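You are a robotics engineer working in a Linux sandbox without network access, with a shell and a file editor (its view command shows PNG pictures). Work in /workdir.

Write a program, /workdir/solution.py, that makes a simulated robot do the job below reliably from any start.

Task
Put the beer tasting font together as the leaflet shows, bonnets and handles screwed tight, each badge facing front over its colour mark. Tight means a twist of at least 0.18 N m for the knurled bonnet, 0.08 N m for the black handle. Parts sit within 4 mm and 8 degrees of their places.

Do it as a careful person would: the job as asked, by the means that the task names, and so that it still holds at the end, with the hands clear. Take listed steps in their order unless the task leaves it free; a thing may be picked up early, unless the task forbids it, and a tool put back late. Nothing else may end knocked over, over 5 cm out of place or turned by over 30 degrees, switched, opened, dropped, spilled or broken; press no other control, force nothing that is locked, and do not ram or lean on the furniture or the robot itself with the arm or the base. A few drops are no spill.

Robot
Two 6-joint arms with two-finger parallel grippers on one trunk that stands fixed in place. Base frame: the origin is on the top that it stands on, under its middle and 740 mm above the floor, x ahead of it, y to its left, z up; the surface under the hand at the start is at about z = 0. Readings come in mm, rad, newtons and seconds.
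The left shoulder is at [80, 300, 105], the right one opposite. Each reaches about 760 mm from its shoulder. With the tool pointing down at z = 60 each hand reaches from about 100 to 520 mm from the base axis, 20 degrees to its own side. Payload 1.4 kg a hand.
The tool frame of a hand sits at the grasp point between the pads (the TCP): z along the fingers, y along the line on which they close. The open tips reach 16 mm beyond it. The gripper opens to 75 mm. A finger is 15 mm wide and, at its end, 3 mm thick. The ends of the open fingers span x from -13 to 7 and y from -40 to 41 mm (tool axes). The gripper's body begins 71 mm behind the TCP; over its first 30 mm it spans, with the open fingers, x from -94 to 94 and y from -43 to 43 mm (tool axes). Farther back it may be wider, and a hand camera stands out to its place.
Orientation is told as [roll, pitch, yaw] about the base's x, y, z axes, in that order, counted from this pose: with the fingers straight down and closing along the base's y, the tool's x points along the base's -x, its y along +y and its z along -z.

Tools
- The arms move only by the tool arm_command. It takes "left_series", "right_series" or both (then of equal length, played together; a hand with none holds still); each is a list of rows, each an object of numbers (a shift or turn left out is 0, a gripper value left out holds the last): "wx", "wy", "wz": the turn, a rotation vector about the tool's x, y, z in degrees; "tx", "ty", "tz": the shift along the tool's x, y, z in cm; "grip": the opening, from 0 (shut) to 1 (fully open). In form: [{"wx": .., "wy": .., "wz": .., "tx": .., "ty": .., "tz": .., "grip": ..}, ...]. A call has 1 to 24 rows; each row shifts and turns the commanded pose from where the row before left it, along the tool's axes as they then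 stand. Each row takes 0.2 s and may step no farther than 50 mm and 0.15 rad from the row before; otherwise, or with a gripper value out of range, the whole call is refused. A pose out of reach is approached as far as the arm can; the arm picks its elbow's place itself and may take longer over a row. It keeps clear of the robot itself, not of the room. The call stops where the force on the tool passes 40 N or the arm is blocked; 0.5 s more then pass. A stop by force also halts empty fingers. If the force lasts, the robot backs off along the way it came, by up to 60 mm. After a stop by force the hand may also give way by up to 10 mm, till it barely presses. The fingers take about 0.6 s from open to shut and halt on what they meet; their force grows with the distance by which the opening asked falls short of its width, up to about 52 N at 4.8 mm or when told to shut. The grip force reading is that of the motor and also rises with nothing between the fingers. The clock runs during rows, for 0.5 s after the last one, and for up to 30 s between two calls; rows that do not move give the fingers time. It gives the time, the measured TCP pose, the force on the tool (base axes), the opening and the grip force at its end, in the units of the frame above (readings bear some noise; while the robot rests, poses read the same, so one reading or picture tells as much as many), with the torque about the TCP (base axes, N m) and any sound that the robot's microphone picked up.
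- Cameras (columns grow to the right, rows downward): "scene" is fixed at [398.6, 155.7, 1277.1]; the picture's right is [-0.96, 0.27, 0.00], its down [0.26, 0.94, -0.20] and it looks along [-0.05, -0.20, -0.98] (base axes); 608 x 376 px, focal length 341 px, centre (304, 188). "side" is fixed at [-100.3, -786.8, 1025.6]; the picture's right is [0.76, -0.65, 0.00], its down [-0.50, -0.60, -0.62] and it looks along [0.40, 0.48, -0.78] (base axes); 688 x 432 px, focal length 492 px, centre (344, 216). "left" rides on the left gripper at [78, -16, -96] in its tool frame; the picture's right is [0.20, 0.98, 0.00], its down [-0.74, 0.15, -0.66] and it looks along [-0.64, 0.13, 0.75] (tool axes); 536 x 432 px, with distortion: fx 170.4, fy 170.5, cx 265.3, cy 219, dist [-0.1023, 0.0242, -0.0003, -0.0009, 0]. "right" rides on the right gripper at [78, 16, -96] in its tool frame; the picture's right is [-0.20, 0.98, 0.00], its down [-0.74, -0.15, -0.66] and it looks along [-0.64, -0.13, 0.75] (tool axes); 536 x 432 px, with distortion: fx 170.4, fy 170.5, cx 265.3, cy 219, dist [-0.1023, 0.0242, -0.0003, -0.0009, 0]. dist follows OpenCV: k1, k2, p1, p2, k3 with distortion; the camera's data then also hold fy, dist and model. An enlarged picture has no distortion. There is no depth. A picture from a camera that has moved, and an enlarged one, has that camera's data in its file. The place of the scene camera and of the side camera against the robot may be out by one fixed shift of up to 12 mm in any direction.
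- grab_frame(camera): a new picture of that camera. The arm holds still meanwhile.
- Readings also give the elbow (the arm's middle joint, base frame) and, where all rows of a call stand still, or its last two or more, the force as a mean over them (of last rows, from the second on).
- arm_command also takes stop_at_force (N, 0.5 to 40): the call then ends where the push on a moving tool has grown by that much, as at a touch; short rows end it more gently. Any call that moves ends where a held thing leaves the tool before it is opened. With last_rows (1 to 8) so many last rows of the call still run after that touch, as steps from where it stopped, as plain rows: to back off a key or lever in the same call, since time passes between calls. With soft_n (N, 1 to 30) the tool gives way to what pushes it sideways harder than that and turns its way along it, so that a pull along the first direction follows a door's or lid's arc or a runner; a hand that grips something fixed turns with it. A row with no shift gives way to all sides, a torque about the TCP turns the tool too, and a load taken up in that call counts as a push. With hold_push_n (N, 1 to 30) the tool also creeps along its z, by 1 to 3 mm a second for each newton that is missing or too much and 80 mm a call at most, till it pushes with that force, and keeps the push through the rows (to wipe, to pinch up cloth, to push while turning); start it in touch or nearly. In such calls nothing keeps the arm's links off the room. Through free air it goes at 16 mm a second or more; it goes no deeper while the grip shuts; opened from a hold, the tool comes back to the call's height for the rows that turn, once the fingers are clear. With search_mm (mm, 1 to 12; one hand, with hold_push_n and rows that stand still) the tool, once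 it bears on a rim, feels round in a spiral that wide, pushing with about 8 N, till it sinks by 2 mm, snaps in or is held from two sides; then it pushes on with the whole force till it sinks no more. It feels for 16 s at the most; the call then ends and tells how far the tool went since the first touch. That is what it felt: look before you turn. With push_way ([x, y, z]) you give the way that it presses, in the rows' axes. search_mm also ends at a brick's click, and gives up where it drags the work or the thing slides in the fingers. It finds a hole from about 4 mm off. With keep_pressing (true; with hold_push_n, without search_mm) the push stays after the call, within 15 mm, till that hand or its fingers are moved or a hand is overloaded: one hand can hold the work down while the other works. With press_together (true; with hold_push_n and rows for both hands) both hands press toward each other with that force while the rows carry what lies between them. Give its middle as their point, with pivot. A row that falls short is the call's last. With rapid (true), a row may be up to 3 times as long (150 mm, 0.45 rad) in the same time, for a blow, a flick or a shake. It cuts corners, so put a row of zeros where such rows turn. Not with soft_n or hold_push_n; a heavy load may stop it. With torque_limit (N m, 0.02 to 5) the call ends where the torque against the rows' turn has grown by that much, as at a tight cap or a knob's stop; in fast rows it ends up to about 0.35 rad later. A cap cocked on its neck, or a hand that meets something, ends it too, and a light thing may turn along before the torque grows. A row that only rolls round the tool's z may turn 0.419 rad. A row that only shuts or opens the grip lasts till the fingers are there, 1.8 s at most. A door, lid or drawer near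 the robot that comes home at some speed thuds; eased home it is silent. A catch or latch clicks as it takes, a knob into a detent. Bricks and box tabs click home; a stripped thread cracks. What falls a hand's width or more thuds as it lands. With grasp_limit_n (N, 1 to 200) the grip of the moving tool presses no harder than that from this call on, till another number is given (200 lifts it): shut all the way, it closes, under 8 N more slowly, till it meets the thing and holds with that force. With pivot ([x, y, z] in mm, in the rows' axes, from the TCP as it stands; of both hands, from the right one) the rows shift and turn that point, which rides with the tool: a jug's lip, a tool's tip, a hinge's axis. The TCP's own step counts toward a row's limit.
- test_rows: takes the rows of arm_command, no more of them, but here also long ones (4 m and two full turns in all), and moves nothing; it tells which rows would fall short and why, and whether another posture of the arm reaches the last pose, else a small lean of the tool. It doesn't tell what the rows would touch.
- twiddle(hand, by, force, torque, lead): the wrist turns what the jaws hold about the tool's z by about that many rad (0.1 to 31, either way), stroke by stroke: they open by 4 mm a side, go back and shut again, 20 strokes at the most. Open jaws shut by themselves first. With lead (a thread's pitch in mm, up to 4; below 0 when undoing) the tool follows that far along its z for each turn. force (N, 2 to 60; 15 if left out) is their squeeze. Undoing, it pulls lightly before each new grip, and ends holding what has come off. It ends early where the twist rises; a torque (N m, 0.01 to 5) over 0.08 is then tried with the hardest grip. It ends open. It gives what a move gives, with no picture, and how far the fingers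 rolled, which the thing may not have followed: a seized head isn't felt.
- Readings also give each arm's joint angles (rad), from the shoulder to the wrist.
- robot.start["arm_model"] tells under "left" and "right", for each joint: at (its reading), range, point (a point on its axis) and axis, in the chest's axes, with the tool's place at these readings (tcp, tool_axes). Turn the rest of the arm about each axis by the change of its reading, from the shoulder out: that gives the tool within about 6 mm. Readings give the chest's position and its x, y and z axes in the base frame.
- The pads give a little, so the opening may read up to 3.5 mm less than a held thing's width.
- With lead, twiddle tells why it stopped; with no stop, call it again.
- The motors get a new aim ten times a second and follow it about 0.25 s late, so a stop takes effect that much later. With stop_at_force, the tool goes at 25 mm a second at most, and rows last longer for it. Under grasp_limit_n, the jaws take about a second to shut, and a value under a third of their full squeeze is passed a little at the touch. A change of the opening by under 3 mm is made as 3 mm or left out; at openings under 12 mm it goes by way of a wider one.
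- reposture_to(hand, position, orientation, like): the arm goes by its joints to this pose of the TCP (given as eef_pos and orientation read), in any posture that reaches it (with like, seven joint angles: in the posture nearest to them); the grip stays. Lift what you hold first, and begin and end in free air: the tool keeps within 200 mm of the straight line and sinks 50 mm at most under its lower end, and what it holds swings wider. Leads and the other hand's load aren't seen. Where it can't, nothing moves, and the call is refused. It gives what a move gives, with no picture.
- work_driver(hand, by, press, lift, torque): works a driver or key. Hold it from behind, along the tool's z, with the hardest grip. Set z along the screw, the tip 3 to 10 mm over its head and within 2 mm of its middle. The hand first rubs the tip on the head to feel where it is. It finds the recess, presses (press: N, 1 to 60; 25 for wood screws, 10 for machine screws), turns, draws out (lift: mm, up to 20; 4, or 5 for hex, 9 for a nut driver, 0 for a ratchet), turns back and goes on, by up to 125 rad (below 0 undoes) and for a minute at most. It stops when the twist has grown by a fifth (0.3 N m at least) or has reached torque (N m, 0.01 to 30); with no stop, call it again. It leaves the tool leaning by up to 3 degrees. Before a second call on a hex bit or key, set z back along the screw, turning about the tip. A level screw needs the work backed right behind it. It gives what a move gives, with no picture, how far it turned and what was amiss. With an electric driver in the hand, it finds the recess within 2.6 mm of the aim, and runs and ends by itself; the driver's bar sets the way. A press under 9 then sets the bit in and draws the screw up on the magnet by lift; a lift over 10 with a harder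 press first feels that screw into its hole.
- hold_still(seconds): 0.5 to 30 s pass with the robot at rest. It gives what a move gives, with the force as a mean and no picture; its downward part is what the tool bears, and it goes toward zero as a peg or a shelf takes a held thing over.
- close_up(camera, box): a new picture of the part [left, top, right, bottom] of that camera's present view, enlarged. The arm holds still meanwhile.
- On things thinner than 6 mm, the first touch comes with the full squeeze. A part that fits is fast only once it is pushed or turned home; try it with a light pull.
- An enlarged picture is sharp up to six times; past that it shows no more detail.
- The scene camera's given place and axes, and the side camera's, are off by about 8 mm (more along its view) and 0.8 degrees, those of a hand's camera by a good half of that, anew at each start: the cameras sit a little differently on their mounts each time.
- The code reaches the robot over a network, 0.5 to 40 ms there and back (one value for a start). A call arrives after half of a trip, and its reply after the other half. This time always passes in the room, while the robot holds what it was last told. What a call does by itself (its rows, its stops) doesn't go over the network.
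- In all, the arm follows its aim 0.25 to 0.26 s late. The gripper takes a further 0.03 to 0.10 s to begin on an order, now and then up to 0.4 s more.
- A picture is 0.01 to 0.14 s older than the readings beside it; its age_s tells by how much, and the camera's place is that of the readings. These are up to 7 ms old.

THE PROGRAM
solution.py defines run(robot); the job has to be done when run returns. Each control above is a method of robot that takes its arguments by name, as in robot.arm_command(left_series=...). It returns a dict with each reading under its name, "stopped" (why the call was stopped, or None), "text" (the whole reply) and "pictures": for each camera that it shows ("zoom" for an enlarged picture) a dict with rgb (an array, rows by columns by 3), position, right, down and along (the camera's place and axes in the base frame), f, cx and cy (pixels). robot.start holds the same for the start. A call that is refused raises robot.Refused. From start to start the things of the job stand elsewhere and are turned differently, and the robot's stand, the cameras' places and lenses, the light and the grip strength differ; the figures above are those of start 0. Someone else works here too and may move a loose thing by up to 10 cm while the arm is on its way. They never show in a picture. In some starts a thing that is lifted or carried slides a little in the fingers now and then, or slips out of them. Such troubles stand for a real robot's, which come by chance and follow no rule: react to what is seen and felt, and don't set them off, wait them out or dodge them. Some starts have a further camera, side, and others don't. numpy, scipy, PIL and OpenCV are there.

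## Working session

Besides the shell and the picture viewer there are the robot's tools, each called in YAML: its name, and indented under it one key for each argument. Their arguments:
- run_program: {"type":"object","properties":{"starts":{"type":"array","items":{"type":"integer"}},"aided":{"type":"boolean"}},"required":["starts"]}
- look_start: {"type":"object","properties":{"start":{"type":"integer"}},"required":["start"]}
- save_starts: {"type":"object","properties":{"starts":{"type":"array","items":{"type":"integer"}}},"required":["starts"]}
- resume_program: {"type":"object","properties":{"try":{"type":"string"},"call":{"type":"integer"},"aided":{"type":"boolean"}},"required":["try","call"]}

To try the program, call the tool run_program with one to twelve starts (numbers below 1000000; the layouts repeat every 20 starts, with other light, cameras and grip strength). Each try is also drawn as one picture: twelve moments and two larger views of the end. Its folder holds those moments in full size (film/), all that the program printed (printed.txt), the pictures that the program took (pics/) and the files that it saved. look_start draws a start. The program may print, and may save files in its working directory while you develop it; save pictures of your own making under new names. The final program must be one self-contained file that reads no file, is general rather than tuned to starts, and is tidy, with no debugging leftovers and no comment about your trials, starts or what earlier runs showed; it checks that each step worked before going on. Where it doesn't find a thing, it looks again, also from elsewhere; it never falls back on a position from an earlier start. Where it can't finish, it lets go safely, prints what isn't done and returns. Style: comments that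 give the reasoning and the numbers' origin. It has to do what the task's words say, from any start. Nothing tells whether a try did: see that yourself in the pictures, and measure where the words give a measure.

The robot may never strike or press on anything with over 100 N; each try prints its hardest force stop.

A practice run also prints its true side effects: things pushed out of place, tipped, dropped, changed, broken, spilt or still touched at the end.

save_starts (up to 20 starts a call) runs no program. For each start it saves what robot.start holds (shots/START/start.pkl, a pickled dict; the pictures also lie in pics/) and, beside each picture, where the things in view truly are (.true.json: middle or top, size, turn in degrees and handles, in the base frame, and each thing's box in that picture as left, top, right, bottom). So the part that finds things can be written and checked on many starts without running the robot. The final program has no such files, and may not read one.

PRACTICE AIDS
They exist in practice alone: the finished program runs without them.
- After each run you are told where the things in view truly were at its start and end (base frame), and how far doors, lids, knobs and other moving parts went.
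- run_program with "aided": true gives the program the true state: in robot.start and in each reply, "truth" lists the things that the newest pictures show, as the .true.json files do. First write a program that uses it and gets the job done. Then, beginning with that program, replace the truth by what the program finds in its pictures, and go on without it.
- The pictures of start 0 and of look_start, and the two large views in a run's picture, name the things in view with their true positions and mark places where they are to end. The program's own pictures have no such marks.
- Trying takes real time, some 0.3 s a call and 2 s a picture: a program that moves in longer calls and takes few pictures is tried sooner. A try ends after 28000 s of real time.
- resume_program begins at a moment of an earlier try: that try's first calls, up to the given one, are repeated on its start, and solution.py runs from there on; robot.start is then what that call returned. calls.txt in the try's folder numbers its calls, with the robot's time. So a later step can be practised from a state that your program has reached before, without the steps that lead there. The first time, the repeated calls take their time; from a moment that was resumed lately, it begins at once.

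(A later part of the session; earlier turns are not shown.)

run_program:
  starts: [8,14,13,7]
  aided: true

```text
start 8: the program ran to its end; ended at 30 s after 30 calls; force stops 0; side effects: none; picture: runs/010_start8/film.png
truly, at the start (base frame, mm): ball pin middle [255.0, 157.0, 43.0], turned -81.0 degrees; nylon washer middle [248.0, 201.0, 21.0], turned -81.0 degrees; yellow beer badge middle [408.0, -317.0, 48.0], turned -89.0 degrees; ball pin middle [329.0, 169.0, 43.0], turned -81.0 degrees; nylon washer middle [322.0, 213.0, 21.0], turned -81.0 degrees; blue beer badge middle [483.0, -316.0, 48.0], turned -89.0 degrees; ball pin middle [403.0, 181.0, 43.0], turned -81.0 degrees; nylon washer middle [396.0, 225.0, 21.0], turned -81.0 degrees; red beer badge middle [333.0, -318.0, 48.0], turned -89.0 degrees; narrow drip tray middle [271.0, 387.0, 11.0], turned 16.0 degrees; drip grid middle [361.0, -504.0, 7.0], turned 151.0 degrees; knurled bonnet middle [241.0, 245.0, 18.0], turned -81.0 degrees; black handle middle [333.0, -245.0, 48.0], turned -89.0 degrees; knurled bonnet middle [315.0, 257.0, 18.0], turned -81.0 degrees; black handle middle [425.0, -247.0, 22.0], turned -116.0 degrees; knurled bonnet middle [378.0, 270.0, 18.0], turned -114.0 degrees
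truly, at the end (base frame, mm): ball pin middle [255.0, 157.0, 43.0], turned -81.0 degrees; nylon washer middle [248.0, 201.0, 21.0], turned -81.0 degrees; yellow beer badge middle [408.0, -317.0, 48.0], turned -89.0 degrees; ball pin middle [329.0, 169.0, 43.0], turned -81.0 degrees; nylon washer middle [322.0, 213.0, 21.0], turned -81.0 degrees; blue beer badge middle [483.0, -316.0, 48.0], turned -89.0 degrees; ball pin middle [403.0, 181.0, 43.0], turned -81.0 degrees; nylon washer middle [396.0, 225.0, 21.0], turned -81.0 degrees; red beer badge middle [333.0, -318.0, 48.0], turned -89.0 degrees; narrow drip tray middle [271.0, 387.0, 11.0], turned 16.0 degrees; drip grid middle [361.0, -504.0, 7.0], turned 151.0 degrees; knurled bonnet middle [241.0, 245.0, 18.0], turned -81.0 degrees; black handle middle [333.0, -245.0, 48.0], turned -89.0 degrees; knurled bonnet middle [315.0, 257.0, 18.0], turned -81.0 degrees; black handle middle [425.0, -247.0, 22.0], turned -116.0 degrees; knurled bonnet middle [378.0, 270.0, 18.0], turned -114.0 degrees
0.6173464716209821 [  78.45162416   14.29606632 -101.54954078] None
0.6449337188093754 [  81.56172129  -14.18969841 -100.95945947] None

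start 14: the program ran to its end; ended at 31 s after 30 calls; force stops 0; side effects: none; picture: runs/010_start14/film.png
truly, at the start (base frame, mm): ball pin middle [338.0, 43.0, 43.0], turned -90.0 degrees; nylon washer middle [338.0, 88.0, 21.0], turned -90.0 degrees; yellow beer badge middle [401.0, -417.0, 48.0], turned -90.0 degrees; ball pin middle [413.0, 43.0, 43.0], turned -90.0 degrees; nylon washer middle [413.0, 88.0, 21.0], turned -90.0 degrees; blue beer badge middle [476.0, -418.0, 48.0], turned -90.0 degrees; ball pin middle [488.0, 43.0, 43.0], turned -90.0 degrees; nylon washer middle [488.0, 88.0, 21.0], turned -90.0 degrees; red beer badge middle [326.0, -417.0, 48.0], turned -90.0 degrees; narrow drip tray middle [406.0, 352.0, 11.0], turned 41.0 degrees; drip grid middle [371.0, -605.0, 7.0], turned -170.0 degrees; knurled bonnet middle [338.0, 132.0, 18.0], turned -90.0 degrees; black handle middle [219.0, -381.0, 12.0], turned -158.0 degrees; knurled bonnet middle [413.0, 132.0, 18.0], turned -90.0 degrees; black handle middle [401.0, -344.0, 48.0], turned -90.0 degrees; knurled bonnet middle [488.0, 132.0, 18.0], turned -90.0 degrees
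truly, at the end (base frame, mm): ball pin middle [338.0, 43.0, 43.0], turned -90.0 degrees; nylon washer middle [338.0, 88.0, 21.0], turned -90.0 degrees; yellow beer badge middle [401.0, -417.0, 48.0], turned -90.0 degrees; ball pin middle [413.0, 43.0, 43.0], turned -90.0 degrees; nylon washer middle [413.0, 88.0, 21.0], turned -90.0 degrees; blue beer badge middle [476.0, -418.0, 48.0], turned -90.0 degrees; ball pin middle [488.0, 43.0, 43.0], turned -90.0 degrees; nylon washer middle [488.0, 88.0, 21.0], turned -90.0 degrees; red beer badge middle [326.0, -417.0, 48.0], turned -90.0 degrees; narrow drip tray middle [406.0, 352.0, 11.0], turned 41.0 degrees; drip grid middle [371.0, -605.0, 7.0], turned -170.0 degrees; knurled bonnet middle [338.0, 132.0, 18.0], turned -90.0 degrees; black handle middle [219.0, -381.0, 12.0], turned -158.0 degrees; knurled bonnet middle [413.0, 132.0, 18.0], turned -90.0 degrees; black handle middle [401.0, -344.0, 48.0], turned -90.0 degrees; knurled bonnet middle [488.0, 132.0, 18.0], turned -90.0 degrees
0.5029750958419037 [ 81.82779585  18.03238665 -92.93165995] None
0.5028766119309565 [ 83.44228475 -18.92276779 -96.25707172] None

start 13: the program ran to its end; ended at 31 s after 30 calls; force stops 0; side effects: none; picture: runs/010_start13/film.png
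truly, at the start (base frame, mm): ball pin middle [188.0, 182.0, 43.0], turned -101.0 degrees; nylon washer middle [197.0, 226.0, 21.0], turned -101.0 degrees; yellow beer badge middle [388.0, -327.0, 48.0], turned -94.0 degrees; ball pin middle [262.0, 167.0, 43.0], turned -101.0 degrees; nylon washer middle [271.0, 211.0, 21.0], turned -101.0 degrees; blue beer badge middle [463.0, -333.0, 48.0], turned -94.0 degrees; ball pin middle [335.0, 152.0, 43.0], turned -101.0 degrees; nylon washer middle [344.0, 197.0, 21.0], turned -101.0 degrees; red beer badge middle [314.0, -322.0, 48.0], turned -94.0 degrees; narrow drip tray middle [265.0, 435.0, 11.0], turned -21.0 degrees; drip grid middle [384.0, -499.0, 7.0], turned -177.0 degrees; knurled bonnet middle [206.0, 269.0, 18.0], turned -101.0 degrees; black handle middle [319.0, -249.0, 48.0], turned -94.0 degrees; knurled bonnet middle [279.0, 255.0, 18.0], turned -101.0 degrees; black handle middle [384.0, -221.0, 12.0], turned 85.0 degrees; knurled bonnet middle [353.0, 240.0, 18.0], turned -101.0 degrees
truly, at the end (base frame, mm): ball pin middle [188.0, 182.0, 43.0], turned -101.0 degrees; nylon washer middle [197.0, 226.0, 21.0], turned -101.0 degrees; yellow beer badge middle [388.0, -327.0, 48.0], turned -94.0 degrees; nylon washer middle [271.0, 211.0, 21.0], turned -101.0 degrees; blue beer badge middle [463.0, -333.0, 48.0], turned -94.0 degrees; ball pin middle [335.0, 152.0, 43.0], turned -101.0 degrees; nylon washer middle [344.0, 197.0, 21.0], turned -101.0 degrees; red beer badge middle [314.0, -322.0, 48.0], turned -94.0 degrees; narrow drip tray middle [265.0, 435.0, 11.0], turned -21.0 degrees; drip grid middle [384.0, -499.0, 7.0], turned -177.0 degrees; knurled bonnet middle [206.0, 269.0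, 18.0], turned -101.0 degrees; black handle middle [319.0, -249.0, 48.0], turned -94.0 degrees; knurled bonnet middle [279.0, 255.0, 18.0], turned -101.0 degrees; black handle middle [384.0, -221.0, 12.0], turned 85.0 degrees; knurled bonnet middle [353.0, 240.0, 18.0], turned -101.0 degrees; black handle middle [469.0, -260.0, 48.0], turned -94.0 degrees
0.6491570133498492 [ 78.92125468  14.19325603 -99.37411615] None
0.5506417430441236 [ 81.24513723 -13.88051095 -95.15729057] None

start 7: the program crashed; ended at 14 s after 12 calls; force stops 3, the hardest at 49 N; side effects: none; picture: runs/010_start7/film.png
truly, at the start (base frame, mm): ball pin middle [257.0, 115.0, 43.0], turned -97.0 degrees; nylon washer middle [262.0, 160.0, 21.0], turned -97.0 degrees; yellow beer badge middle [329.0, -371.0, 48.0], turned -95.0 degrees; ball pin middle [331.0, 106.0, 43.0], turned -97.0 degrees; nylon washer middle [337.0, 151.0, 21.0], turned -97.0 degrees; blue beer badge middle [404.0, -378.0, 48.0], turned -95.0 degrees; ball pin middle [406.0, 97.0, 43.0], turned -97.0 degrees; nylon washer middle [411.0, 141.0, 21.0], turned -97.0 degrees; red beer badge middle [254.0, -364.0, 48.0], turned -95.0 degrees; narrow drip tray middle [324.0, 298.0, 11.0], turned 7.0 degrees; drip grid middle [391.0, -616.0, 7.0], turned -98.0 degrees; knurled bonnet middle [268.0, 203.0, 18.0], turned -97.0 degrees; black handle middle [204.0, -289.0, 12.0], turned -28.0 degrees; knurled bonnet middle [342.0, 194.0, 18.0], turned -97.0 degrees; black handle middle [336.0, -298.0, 48.0], turned -95.0 degrees; knurled bonnet middle [417.0, 185.0, 18.0], turned -97.0 degrees
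truly, at the end (base frame, mm): ball pin middle [257.0, 115.0, 43.0], turned -97.0 degrees; nylon washer middle [262.0, 160.0, 21.0], turned -97.0 degrees; yellow beer badge middle [329.0, -371.0, 48.0], turned -95.0 degrees; ball pin middle [331.0, 106.0, 43.0], turned -97.0 degrees; nylon washer middle [337.0, 151.0, 21.0], turned -97.0 degrees; blue beer badge middle [404.0, -378.0, 48.0], turned -95.0 degrees; ball pin middle [406.0, 97.0, 43.0], turned -97.0 degrees; nylon washer middle [411.0, 141.0, 21.0], turned -97.0 degrees; red beer badge middle [254.0, -364.0, 48.0], turned -95.0 degrees; narrow drip tray middle [324.0, 298.0, 11.0], turned 7.0 degrees; drip grid middle [391.0, -616.0, 7.0], turned -98.0 degrees; knurled bonnet middle [268.0, 203.0, 18.0], turned -97.0 degrees; black handle middle [204.0, -289.0, 12.0], turned -28.0 degrees; knurled bonnet middle [342.0, 194.0, 18.0], turned -97.0 degrees; black handle middle [336.0, -298.0, 48.0], turned -95.0 degrees; knurled bonnet middle [417.0, 185.0, 18.0], turned -97.0 degrees
Traceback (most recent call last):
  File "solution.py", line 1042, in run
    print(calibrate(b.arms[h]),b.arms[h].mount[:3,3],b.readings['stopped'])
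          ~~~~~~~~~^^^^^^^^^^^
  File "solution.py", line 1037, in calibrate
    arm.travel(park_pose(arm.hand), opening=FULL_WIDTH)
    ~~~~~~~~~~^^^^^^^^^^^^^^^^^^^^^^^^^^^^^^^^^^^^^^^^^
  File "solution.py", line 927, in travel
    raise Failed(f'the {self.hand} arm is stopped on its way')
<run_path>.Failed: the right arm is stopped on its way
```

```bash
cd /workdir; ls; ls src dev runs; wc -l src/*.py; cat src/a_geom.py
```

```text
dev
pics
runs
shots
solution.py
src
start0
dev:
ba.py
ba4.pkl
base.py
coll.py
e1.py
e2.py
e3.py
e4.py
e5.py
e6.py
e7.py
eng.py
fit.py
fix1.pkl
font1.pkl
font2.pkl
font3.pkl
fontm.py
m0.pkl
mounts.pkl
pm.py
pre.py
pre2.py
raw.pkl
t1.py
t10.py
t2.py
t3.py
t4.py
t5.py
t6.py
t7.py
t8.py
t9.py
util.py
views.pkl

runs:
002_start0
003_start0
004_start0
005_start0
005_start1
005_start2
005_start3
005_start4
005_start6
006_start0
007_start0
008_start0
008_start20
008_start40
008_start60
009_start0
010_start13
010_start14
010_start7
010_start8

src:
a_geom.py
b_vision.py
c_models.py
d_hand.py
e_arm.py
f_bench.py
  174 src/a_geom.py
  394 src/b_vision.py
   73 src/c_models.py
  121 src/d_hand.py
  222 src/e_arm.py
   54 src/f_bench.py
 1038 total
import itertools
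import math

import cv2
import numpy as np
from scipy.spatial import ConvexHull
from scipy.spatial.transform import Rotation

DEG = math.pi / 180
X, Y, Z = np.eye(3)


class Failed(Exception):
    """A step could not be done; the message says which."""


# ======================================================================== geometry
# Poses are 4 x 4 matrices in mm. A twist is a shift followed by a rotation vector.

def pose(R=np.eye(3), p=(0, 0, 0)):
    T = np.eye(4)
    T[:3, :3], T[:3, 3] = R, p
    return T


def shift(x=0., y=0., z=0.):
    return pose(p=(x, y, z))


def rotation(vector):
    return cv2.Rodrigues(np.asarray(vector, float))[0]


def turn(axis, angle):
    return pose(rotation(np.asarray(axis) * angle))


def rotvec(R):
    sine = np.array([R[2, 1] - R[1, 2], R[0, 2] - R[2, 0], R[1, 0] - R[0, 1]]) / 2
    size, cosine = np.linalg.norm(sine), (R[0, 0] + R[1, 1] + R[2, 2] - 1) / 2
    if size < 1e-6:
        return sine if cosine > 0 else cv2.Rodrigues(np.array(R[:3, :3]))[0].ravel()
    return sine * math.atan2(size, cosine) / size


def twist(x):
    return pose(rotation(x[3:]), x[:3])


def untwist(T):
    return np.r_[T[:3, 3], rotvec(T)]


def inv(T):
    return pose(T[:3, :3].T, -T[:3, :3].T @ T[:3, 3])


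def apply(T, points):
    return np.asarray(points, float) @ T[:3, :3].T + T[:3, 3]


def adjoint(T):
    """Carries a small twist from the frame T into the frame that T is given in."""
    A = np.kron(np.eye(2), T[:3, :3])
    A[:3, 3:] = np.cross(T[:3, 3], T[:3, :3].T).T
    return A


def unit(v):
    v = np.asarray(v, float)
    return v / np.maximum(np.linalg.norm(v, axis=-1, keepdims=True), 1e-12)


def across(u):
    a = unit(np.cross(u, Y if abs(u[1]) < .9 else X))
    return a, np.cross(u, a)


def flat(x, y, yaw=0., z=0.):
    return shift(x, y, z) @ turn(Z, yaw)


def yaw_of(T):
    return math.atan2(T[1, 0], T[0, 0])


def lean_of(T):
    return math.acos(np.clip(T[2, 2], -1, 1))


def between(A, B, share):
    return pose(A[:3, :3] @ rotation(share * rotvec(inv(A) @ B)),
                A[:3, 3] + share * (B[:3, 3] - A[:3, 3]))


def apart(A, B):
    """Distance and angle between two poses."""
    return np.linalg.norm(A[:3, 3] - B[:3, 3]), np.linalg.norm(rotvec(inv(A) @ B))


def spread(*sigmas):
    return np.diag(np.square(np.hstack(sigmas)))


def lattice(*axes):
    """All combinations of steps; an axis is (reach, step), or 0 to stay put."""
    steps = [np.arange(-round(a[0] / a[1]), round(a[0] / a[1]) + 1) * a[1] if a else [0.]
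             for a in axes]
    return np.stack(np.meshgrid(*steps, indexing='ij'), -1).reshape(-1, len(axes)).astype(float)


# ======================================================================== kinematics
# Link lengths and joint ranges are those of robot.start["arm_model"], in a chain that
# points straight up at zero: yaw, three pitch joints, a sideways joint and the roll.

SIDE = {'left': 1, 'right': -1}
FINGERS_DOWN = pose(np.diag([-1., 1., -1.]))
JOINT_AXES = np.array([Z, Y, Y, Y, X, Z])
LINKS = np.array([[20, 0, 0], [0, 0, 264], [-60, 0, 245], [0, 0, 74], [0, 0, 0], [44, 0, 166.3]])
# The elbow's lower bound keeps the arm 0.25 rad short of stretched, where it is unsteady.
JOINT_RANGE = np.array([[-2.5, 2.5], [-1.536, 2.059], [.49, 3.054],
                        [-1.536, 1.536], [-1.536, 1.536], [-2.059, 2.059]])


def arm_base(hand):
    return np.array([60., 300. * SIDE[hand], 105.])


def pointing(position, heading=0., tilt=0.):
    """Tool pose with the fingers swung up from straight down by tilt, toward heading."""
    return flat(*position[:2], heading, position[2]) @ turn(Y, -tilt) @ FINGERS_DOWN


def chain(hand, q):
    """A point on each joint's axis, the axes, and the tool's pose."""
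    R, p, points, axes = np.eye(3), arm_base(hand), [], []
    for angle, axis, link in zip(q, JOINT_AXES, LINKS):
        points.append(p)
        axes.append(R @ axis)
        R = R @ rotation(axis * angle)
        p = p + R @ link
    return np.array(points), np.array(axes), pose(R, p)


def solve_joints(hand, T):
    """Elbow-up joint angles for a tool pose; out of reach, the elbow comes out straight."""
    R = T[:3, :3]
    wrist = T[:3, 3] - R @ LINKS[5] - arm_base(hand)
    q0 = math.atan2(wrist[1], wrist[0])
    R = rotation(-q0 * Z) @ R
    q4 = -math.asin(min(max(R[1, 2], -1), 1))
    pitch = math.atan2(R[0, 2], R[2, 2]) % (2 * math.pi)
    rest = rotation(-q4 * X) @ rotation(-pitch * Y) @ R
    out = math.hypot(wrist[0], wrist[1]) - LINKS[0, 0] - LINKS[3, 2] * math.sin(pitch)
    up = wrist[2] - LINKS[3, 2] * math.cos(pitch)
    upper, fore = LINKS[1, 2], math.hypot(LINKS[2, 0], LINKS[2, 2])
    bend = math.acos(min(max((out ** 2 + up ** 2 - upper ** 2 - fore ** 2) / (2 * upper * fore), -1), 1))
    q1 = math.atan2(out, up) - math.atan2(fore * math.sin(bend), upper + fore * math.cos(bend))
    q2 = bend + math.atan2(-LINKS[2, 0], LINKS[2, 2])
    return np.array([q0, q1, q2, pitch - q1 - q2, q4, math.atan2(rest[1, 0], rest[0, 0])])


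def joint_room(q):
    """How far (rad) the joint nearest to an end of its range is from it."""
    return min((q - JOINT_RANGE[:, 0]).min(), (JOINT_RANGE[:, 1] - q).min())


def gravity_torques(points, axes, T):
    """Rough load on each joint (N m), from masses guessed by the links' sizes."""
    centres = np.array([(points[1] + points[2]) / 2, (points[2] + points[3]) / 2, points[4],
                        points[4] + 35 * axes[5], apply(T, [-40, 0, -90])])
    weights = np.triu(np.ones((6, 5)), -1) * [1.2, .9, .45, .4, .65] * 9.81e-3
    arms = centres[None] - points[:, None]
    return (weights * (arms[..., 0] * axes[:, None, 1] - arms[..., 1] * axes[:, None, 0])).sum(1)
```

```bash
cd /workdir; cat src/b_vision.py
```

```text
# ======================================================================== solids
# Things are modelled by a few solids. Each can list the edges that it shows to an eye, tell
# which sight lines it blocks, and give its distance from points. Its "look" weighs red, green
# and blue so that the sum rises from the background to the solid; ANY takes any contrast.

ANY, DARK, WHITE, WARM = (0., 0., 0.), (-1 / 3,) * 3, (0., 0., 1.), (1., 0., -1.)
FLAT_END, NO_END = 'flat', None


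def samples(length, gap):
    count = int(np.clip(length / gap, 1, 120))
    return (np.arange(count) + .5) / count


class Solid:
    """edges() yields points, tangent, outward direction and the number of faces seen there:
    one on an outline, two on a crease. A weight of 0 marks a solid that is not looked for."""

    def __init__(self, look=ANY, weight=1.):
        self.look, self.weight = look, weight

    def hides(self, eye, sights):
        return np.zeros(len(sights), bool)

    def distance(self, points):
        return np.full(len(points), np.inf)


class Hull(Solid):
    """The convex hull of some corners, grown by a margin. It only blocks the view."""

    def __init__(self, corners, margin=0.):
        super().__init__(weight=0)
        planes = np.unique(ConvexHull(corners).equations.round(5), axis=0)
        self.normals, self.offsets = planes[:, :3], planes[:, 3] - margin

    def hides(self, eye, sights):
        rate = sights @ self.normals.T
        t = -(self.normals @ eye + self.offsets) / np.where(rate == 0, 1e-9, rate)
        return np.where(rate < 0, t, 0).max(1) < np.where(rate >= 0, t, 1).min(1).clip(max=1)

    def distance(self, points):
        return (points @ self.normals.T + self.offsets).max(1)


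class Box(Solid):
    """With face (an outward normal), only the rim of that face is looked for."""

    def __init__(self, corner, opposite, look=ANY, weight=1., face=None):
        super().__init__(look, weight)
        self.lo, self.hi = np.minimum(corner, opposite) * 1., np.maximum(corner, opposite) * 1.
        self.face = face

    def edges(self, eye, gap):
        for a, sb, sc in itertools.product(range(3), (-1, 1), (-1, 1)):
            along, n1, n2 = np.eye(3)[[a, a - 1, a - 2]] * [[1], [sb], [sc]]
            if self.face is not None and (n1 + n2) @ self.face < .5:
                continue
            start, length = np.where(n1 + n2 > 0, self.hi, self.lo), (self.hi - self.lo)[a]
            points = start + np.outer(samples(length, gap(start + along * length / 2)) * length, along)
            if self.face is None:
                yield points, along, n1 + n2, int((eye - start) @ n1 > 0) + int((eye - start) @ n2 > 0)
            else:
                yield points, along, n1 + n2 - self.face, int((eye - start) @ self.face > 0)

    def hides(self, eye, sights):
        sights = np.where(sights == 0, 1e-9, sights)
        a, b = (self.lo - eye) / sights, (self.hi - eye) / sights
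        return np.minimum(a, b).max(1).clip(min=0) < np.maximum(a, b).min(1).clip(max=1)

    def distance(self, points):
        d = np.maximum(self.lo - points, points - self.hi)
        return np.linalg.norm(np.maximum(d, 0), axis=1) + np.minimum(d.max(1), 0)


class Rod(Solid):
    """A cylinder or cone from a to b. An end is FLAT_END, NO_END (its rim is not looked for)
    or, on a rounded shape, the slope (radius per length) of the cone that carries on."""

    def __init__(self, a, b, r0, r1=None, look=ANY, weight=1., ends=(FLAT_END, FLAT_END), sides=True):
        super().__init__(look, weight)
        self.a, self.b = np.array(a, float), np.array(b, float)
        self.length, self.axis = np.linalg.norm(self.b - self.a), unit(self.b - self.a)
        self.r0, self.r1, self.ends, self.sides = r0, r0 if r1 is None else r1, ends, sides
        self.slope, self.plane = (self.r1 - r0) / self.length, np.array(across(self.axis))

    def edges(self, eye, gap):
        u = self.axis
        for end, centre, r, way in zip(self.ends, (self.a, self.b), (self.r0, self.r1), (-1, 1)):
            if end is not NO_END:
                radial, tangent = circle(self.plane, r, gap(centre))
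                points = centre + r * radial
                this = unit(radial - self.slope * u)
                beyond = way * u if end == FLAT_END else unit(radial - end * u)
                faces = (((eye - points) * this).sum(1) > 0) * 1 + (((eye - points) * beyond).sum(1) > 0)
                yield points, tangent, this + beyond, faces if end == FLAT_END else faces % 2
        height = (eye - self.a) @ u
        out = eye - self.a - height * u
        cosine = (self.r0 + self.slope * height) / max(np.linalg.norm(out), 1e-6)
        if self.sides and abs(cosine) < 1:
            for way in (-1, 1):
                radial = cosine * unit(out) + way * math.sqrt(1 - cosine ** 2) * (unit(out) @ self.plane[0] * self.plane[1] - unit(out) @ self.plane[1] * self.plane[0])
                along, t = u + self.slope * radial, samples(self.length, gap((self.a + self.b) / 2))
                yield self.a + self.r0 * radial + np.outer(t * self.length, along), unit(along), radial, 1

    def hides(self, eye, sights):
        height, rise = (eye - self.a) @ self.axis, sights @ self.axis
        out, drift = self.plane @ (eye - self.a), sights @ self.plane.T
        ends = np.array([[-height], [self.length - height]]) / np.where(rise == 0, 1e-9, rise)
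        t0, t1 = ends.min(0).clip(min=0), ends.max(0).clip(max=1)
        r = self.r0 + self.slope * height - .3
        a = (drift ** 2).sum(1) - (self.slope * rise) ** 2
        b, c = drift @ out - r * self.slope * rise, out @ out - r * r
        t = np.array([t0, t1, np.clip(-b / np.where(a == 0, 1e-9, a), t0, t1)])
        return (t0 < t1) & (((a * t + 2 * b) * t + c).min(0) < 0)

    def distance(self, points):
        height = (points - self.a) @ self.axis
        out = (np.linalg.norm((points - self.a) @ self.plane.T, axis=1)
               - self.r0 - self.slope * np.clip(height, 0, self.length))
        height = np.maximum(-height, height - self.length)
        return np.hypot(np.maximum(out, 0), np.maximum(height, 0)) + np.minimum(np.maximum(out, height), 0)


class Ball(Solid):
    def __init__(self, centre, r, look=ANY, weight=1.):
        super().__init__(look, weight)
        self.centre, self.r = np.array(centre, float), r

    def edges(self, eye, gap):
        u, cosine = unit(eye - self.centre), min(self.r / np.linalg.norm(eye - self.centre), .99)
        radial, tangent = circle(np.array(across(u)), self.r, gap(self.centre))
        yield self.centre + self.r * (cosine * u + math.sqrt(1 - cosine ** 2) * radial), tangent, radial, 1

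    def hides(self, eye, sights):
        t = np.clip(sights @ (self.centre - eye) / (sights ** 2).sum(1), 0, 1)
        return np.linalg.norm(eye + t[:, None] * sights - self.centre, axis=1) < self.r - .3

    def distance(self, points):
        return np.linalg.norm(points - self.centre, axis=1) - self.r


class Ring(Solid):
    """The rim of a round patch or hole on a face with this normal."""

    def __init__(self, centre, normal, r, look=ANY, weight=1.):
        super().__init__(look, weight)
        self.centre, self.normal, self.r = np.array(centre, float), normal, r

    def edges(self, eye, gap):
        radial, tangent = circle(np.array(across(self.normal)), self.r, gap(self.centre))
        yield self.centre + self.r * radial, tangent, radial, int((eye - self.centre) @ self.normal > 0)


class Line(Solid):
    def __init__(self, a, b, outward, look=ANY, weight=1.):
        super().__init__(look, weight)
        self.a, self.b, self.outward = np.array(a, float), np.array(b, float), np.array(outward, float)

    def edges(self, eye, gap):
        t = samples(np.linalg.norm(self.b - self.a), gap((self.a + self.b) / 2))
        yield self.a + np.outer(t, self.b - self.a), unit(self.b - self.a), self.outward, 1


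def circle(plane, r, gap):
    t = samples(2 * math.pi * r, gap) * 2 * math.pi
    cos, sin = np.cos(t), np.sin(t)
    return np.column_stack([cos, sin]) @ plane, np.column_stack([-sin, cos]) @ plane


def upright(x, y, z0, z1, r0, r1=None, **how):
    return Rod((x, y, z0), (x, y, z1), r0, r1, **how)


def turned(profile, **how):
    """A rounded convex shape about z, from (height, radius) pairs, flat on top."""
    slopes = [(b[1] - a[1]) / (b[0] - a[0]) for a, b in zip(profile, profile[1:])]
    return [upright(0, 0, a[0], b[0], a[1], b[1], ends=(NO_END, end), **how)
            for a, b, end in zip(profile, profile[1:], slopes[1:] + [-99.])]


class Thing:
    """Solids with a pose T, all within radius of the point middle (in the thing's axes)."""

    def __init__(self, name, solids, middle, radius, T=None):
        self.name, self.solids, self.middle, self.radius, self.T = name, solids, middle, radius, T

    def centre(self):
        return apply(self.T, self.middle)

    def hides(self, eye, sights):
        hidden = np.zeros(len(sights), bool)
        near = np.flatnonzero(Ball(self.centre(), self.radius).hides(eye, sights))
        if len(near):
            eye, sights = apply(inv(self.T), eye), sights[near] @ self.T[:3, :3]
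            hidden[near] = np.any([s.hides(eye, sights) for s in self.solids], 0)
        return hidden


# ======================================================================== edge fitting

class Picture:
    """A picture with its lens and the pose C of its camera (x right, y down, z ahead)."""

    def __init__(self, data, C=None):
        self.rgb, self.f, self.dist = data['rgb'], data['f'], data.get('dist')
        self.scale = np.array([data['f'], data.get('fy') or data['f']])
        # The given centre counts from the picture's corner, arrays from the first pixel's middle.
        self.centre = np.array([data['cx'], data['cy']]) - .5
        self.size = np.array(self.rgb.shape[1::-1])
        axes = np.column_stack([data['right'], data['down'], data['along']])
        self.C = pose(rotation(rotvec(axes)), data['position']) if C is None else C
        self.cache = {}

    def pixels(self, points):
        """Pixels of points that are given in the camera's axes."""
        xy = points[..., :2] / np.maximum(points[..., 2:], 1e-3)
        if self.dist is not None:
            k1, k2, p1, p2, k3 = self.dist
            r2 = np.minimum((xy ** 2).sum(-1, keepdims=True), 6.)
            xy = xy * (1 + r2 * (k1 + r2 * (k2 + r2 * k3)) + 2 * xy @ [[p2], [p1]]) + r2 * [p2, p1]
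        return self.centre + self.scale * xy

    def shows(self, points, border=3):
        uv = self.pixels(points)
        return (((uv > border) & (uv < self.size - 1 - border)).all(-1)
                & (np.hypot(points[..., 0], points[..., 1]) < 2.4 * points[..., 2]))

    def blurred(self, sigma):
        if sigma not in self.cache:
            self.cache[sigma] = cv2.GaussianBlur(self.rgb.astype(np.float32), (0, 0), sigma)
        return self.cache[sigma]

    def gradients(self, sigma):
        """Colour gradients relative to the brightness, so that the light does not matter."""
        if ('gradients', sigma) not in self.cache:
            image = self.blurred(sigma)
            gain = sigma / (image.mean(2, keepdims=True) + 30)
            self.cache['gradients', sigma] = np.stack([np.gradient(image, axis=k) * gain for k in (1, 0)], 2)
        return self.cache['gradients', sigma]


FINE_REACH = 4.     # mrad: half a millimetre at the fingers, about how true the models are
# Columns of a table of edge points.
POINT, TANGENT, OUTWARD, LOOK, WEIGHT, SOLID = slice(0, 3), slice(3, 6), slice(6, 9), slice(9, 12), 12, 13


def seen_edges(picture, solids, T, blockers=(), spacing=5):
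    """Edge points, spacing pixels apart, that solids at the pose T show in the picture."""
    to_camera = inv(picture.C) @ T
    eye, tables = inv(to_camera)[:3, 3], [np.zeros((0, 14))]

    def gap(point):
        return spacing * math.dist(point, eye) / picture.f

    for k, solid in enumerate(solids):
        for points, tangent, outward, faces in solid.edges(eye, gap) if solid.weight else ():
            e = np.zeros((len(points), 14))
            e[:, POINT], e[:, TANGENT], e[:, OUTWARD], e[:, WEIGHT], e[:, SOLID] = points, tangent, outward, faces, k
            e[e[:, WEIGHT] == 1, LOOK] = solid.look
            e[:, WEIGHT] = solid.weight * np.array([0, 1, .5])[e[:, WEIGHT].astype(int)]
            tables.append(e)
    e = np.concatenate(tables)
    e = e[(e[:, WEIGHT] > 0) & picture.shows(apply(to_camera, e[:, POINT]))]
    # Sight lines stop 0.6 mm short, or a face that merely ends at an edge would hide it.
    sights = e[:, POINT] - eye - .6 * unit(e[:, POINT] - eye)
    hidden = np.zeros(len(e), bool)
    for k, solid in enumerate(solids):
        hidden |= solid.hides(eye, sights) & (e[:, SOLID] != k)
    for thing in blockers:
        hidden |= thing.hides(picture.C[:3, 3], sights @ T[:3, :3].T)
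    return e[~hidden]


def edge_pixels(picture, e, to_camera):
    """Pixel, inward normal and tangent of each edge point."""
    uv, ahead, outside = (picture.pixels(apply(to_camera, e[:, POINT] + .2 * step))
                          for step in (0, e[:, TANGENT], e[:, OUTWARD]))
    tangent = unit(ahead - uv)
    normal = tangent[:, ::-1] * [-1, 1]
    return uv, normal * np.where((normal * (outside - uv)).sum(1) > 0, -1, 1)[:, None], tangent


def edge_rates(picture, e, to_camera, uv, normal):
    """Pixels that each edge point moves along its normal, per unit of a twist of the model."""
    moved = picture.pixels(apply(to_camera, e[:, None, POINT] + .01 * np.eye(3)))
    rate = ((moved - uv[:, None]) * normal[:, None]).sum(2) / .01
    return np.hstack([rate, np.cross(e[:, POINT], rate)])


def edge_candidates(picture, uv, normal, tangent, look, reach):
    """Offset along the normal and relative contrast of the three best edges near each point."""
    step, image = max(.5, reach / 16), picture.blurred(round(max(.7, reach / 8), 1))
    d = np.arange(-reach - 2 * step, reach + 2.5 * step, step)
    line = uv[:, None] + d[:, None] * normal[:, None]
    profile = sum(cv2.remap(image, (line + side * max(step, 1) * tangent[:, None]).astype(np.float32), None,
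                            cv2.INTER_LINEAR, borderMode=cv2.BORDER_REPLICATE) for side in (-1.3, 0, 1.3)) / 3
    slope = (profile[:, 2:] - profile[:, :-2]) / (2 * step)
    strength = np.where(look.any(1)[:, None], (slope * look[:, None]).sum(2), np.linalg.norm(slope, axis=2) / 1.7)
    a, b, c = strength[:, :-2], strength[:, 1:-1], strength[:, 2:]
    contrast = np.where((b >= a) & (b > c), b / (profile[:, 2:-2].mean(2) + 30), 0)
    offset = d[2:-2] + step * .5 * (a - c) / np.minimum(a - 2 * b + c, -1e-6)
    best = np.argsort(-contrast, 1)[:, :3]
    return np.take_along_axis(offset, best, 1), np.take_along_axis(contrast, best, 1)


class Fit:
    """Moves a model from the pose T by the twist x that lays its edges on the pictures'.

    views pairs each picture with the model's solids. prior is the covariance of x. reaches are the shrinking distances (mrad of view) within
    which edges are sought. score is the share of the model's edges that were found."""

    def __init__(self, views, T, prior, reaches, blockers=(), start=None):
        self.x = np.zeros(6) if start is None else np.array(start, float)
        self.T, self.cov, self.score, self.hits, self.count = T @ twist(self.x), prior, 0., 0., 0.
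        stiffness = np.linalg.inv(prior)
        for k, reach in enumerate(reaches):
            if k in (0, len(reaches) // 2):
                edges = [(p, seen_edges(p, solids, self.T, blockers)) for p, solids in views]
            found = [self._search(p, e, reach) for p, e in edges if len(e) > 2]
            if not found:
                self.score = self.hits = 0.
                return
            self._step(*map(np.concatenate, zip(*found)), stiffness)
            self.T = T @ twist(self.x)

    def _search(self, picture, e, reach):
        to_camera, reach = inv(picture.C) @ self.T, max(1.5, reach * picture.f / 1000)
        uv, normal, tangent = edge_pixels(picture, e, to_camera)
        return (edge_rates(picture, e, to_camera, uv, normal), e[:, WEIGHT], np.full(len(e), reach),
                *edge_candidates(picture, uv, normal, tangent, e[:, LOOK], reach))

    def _step(self, J, weight, reach, offsets, contrasts, stiffness):
        """Robust least squares, in which each point takes its likeliest candidate anew.
        A contrast of 0.008 is the cameras' grain; from 0.05 on an edge is plain."""
        d, rows = np.zeros(6), np.arange(len(J))
        for width in np.outer((.6, .6, .3, .3, .3, .3), reach):
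            errors = offsets - (J @ d)[:, None]
            pick = (np.minimum(contrasts, .12) * np.exp(-.5 * (errors / width[:, None]) ** 2)).argmax(1)
            error, contrast = errors[rows, pick], contrasts[rows, pick] - .008
            w = weight * np.clip(contrast / .04, 0, 1) / (4 * width * (1 + (error / width) ** 2)) ** 2
            self.cov = np.linalg.inv(J.T @ (J * w[:, None]) + stiffness)
            d = self.cov @ (J.T @ (offsets[rows, pick] * w) - stiffness @ self.x)
        self.x = untwist(twist(self.x) @ twist(d))
        self.hits = weight @ (np.clip(contrast / .02, 0, 1) * np.exp(-.5 * (error / np.maximum(.7, reach / 3)) ** 2))
        self.count = weight.sum()
        self.score = self.hits / self.count


def search(views, T, prior, blockers=(), budget=3000, keep=3):
    """The best Fit, begun from those of many trial poses whose edges match best.

    The trials fill the prior out to 2.7 sigma, most densely where the pictures change most.
    A narrow picture joins the trials only if no wider one from its camera is there."""
    root, seen = np.linalg.cholesky(prior), []
    for picture, solids in views:
        if not any(p.C is picture.C and p.f < picture.f for p, _ in views):
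            e = seen_edges(picture, solids, T, blockers)
            e = e[np.linspace(0, len(e) - 1, min(len(e), 200)).astype(int)]
            if len(e) > 4:
                uv, normal, _ = edge_pixels(picture, e, inv(picture.C) @ T)
                seen.append((picture, e, normal, edge_rates(picture, e, inv(picture.C) @ T, uv, normal)))
    if not seen:
        return Fit(views, T, prior, (FINE_REACH,), blockers)
    rates = np.concatenate([rate * 1000 / picture.f for picture, _, _, rate in seen]) @ root
    squares, ways = np.linalg.eigh(rates.T @ rates / len(rates))
    motion, step = np.sqrt(squares.clip(min=1e-9)), max(3., 1500 / max(p.f for p, *_ in seen))
    while np.prod(2 * np.floor(2.7 * motion / step) + 1) > 2 * budget:
        step *= 1.1
    trials = lattice(*[(math.floor(2.7 * m / step), 1) for m in motion])
    trials = trials[np.linalg.norm(trials * step / motion, axis=1) < 2.9]
    twists = (trials * step / motion) @ (root @ ways).T
    scores = sum(edge_scores(*view[:3], T, twists, step) for view in seen)
    reaches, fits = np.geomspace(2.5 * step, FINE_REACH, 6), []
    while len(fits) < keep and np.isfinite(scores.max()):
        fits.append(Fit(views, T, prior, reaches, blockers, twists[scores.argmax()]))
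        scores[np.abs(trials - trials[scores.argmax()]).max(1) < 2] = -np.inf
    return max(fits, key=lambda fit: fit.hits)


def edge_scores(picture, e, normal, T, twists, step):
    """For each twist, the contrast across the edge points, in a picture blurred to the step."""
    gradients = picture.gradients(round(max(1., .7 * step * picture.f / 1000), 1))
    scores = []
    for some in np.array_split(twists, len(twists) // 1000 + 1):
        moved = e[:, POINT] @ Rotation.from_rotvec(some[:, 3:]).as_matrix().transpose(0, 2, 1) + some[:, None, :3]
        uv = picture.pixels(apply(inv(picture.C) @ T, moved)).round().astype(int)
        inside = uv.clip(0, picture.size - 1)
        slope = np.einsum('hnij,ni->hnj', gradients[inside[..., 1], inside[..., 0]], normal)
        strength = np.where(e[:, LOOK].any(1), (slope * e[:, LOOK]).sum(2), .5 * np.abs(slope.mean(2)))
        scores.append((strength.clip(-.03, .1) * (inside == uv).all(2)) @ e[:, WEIGHT])
    return np.concatenate(scores)
```

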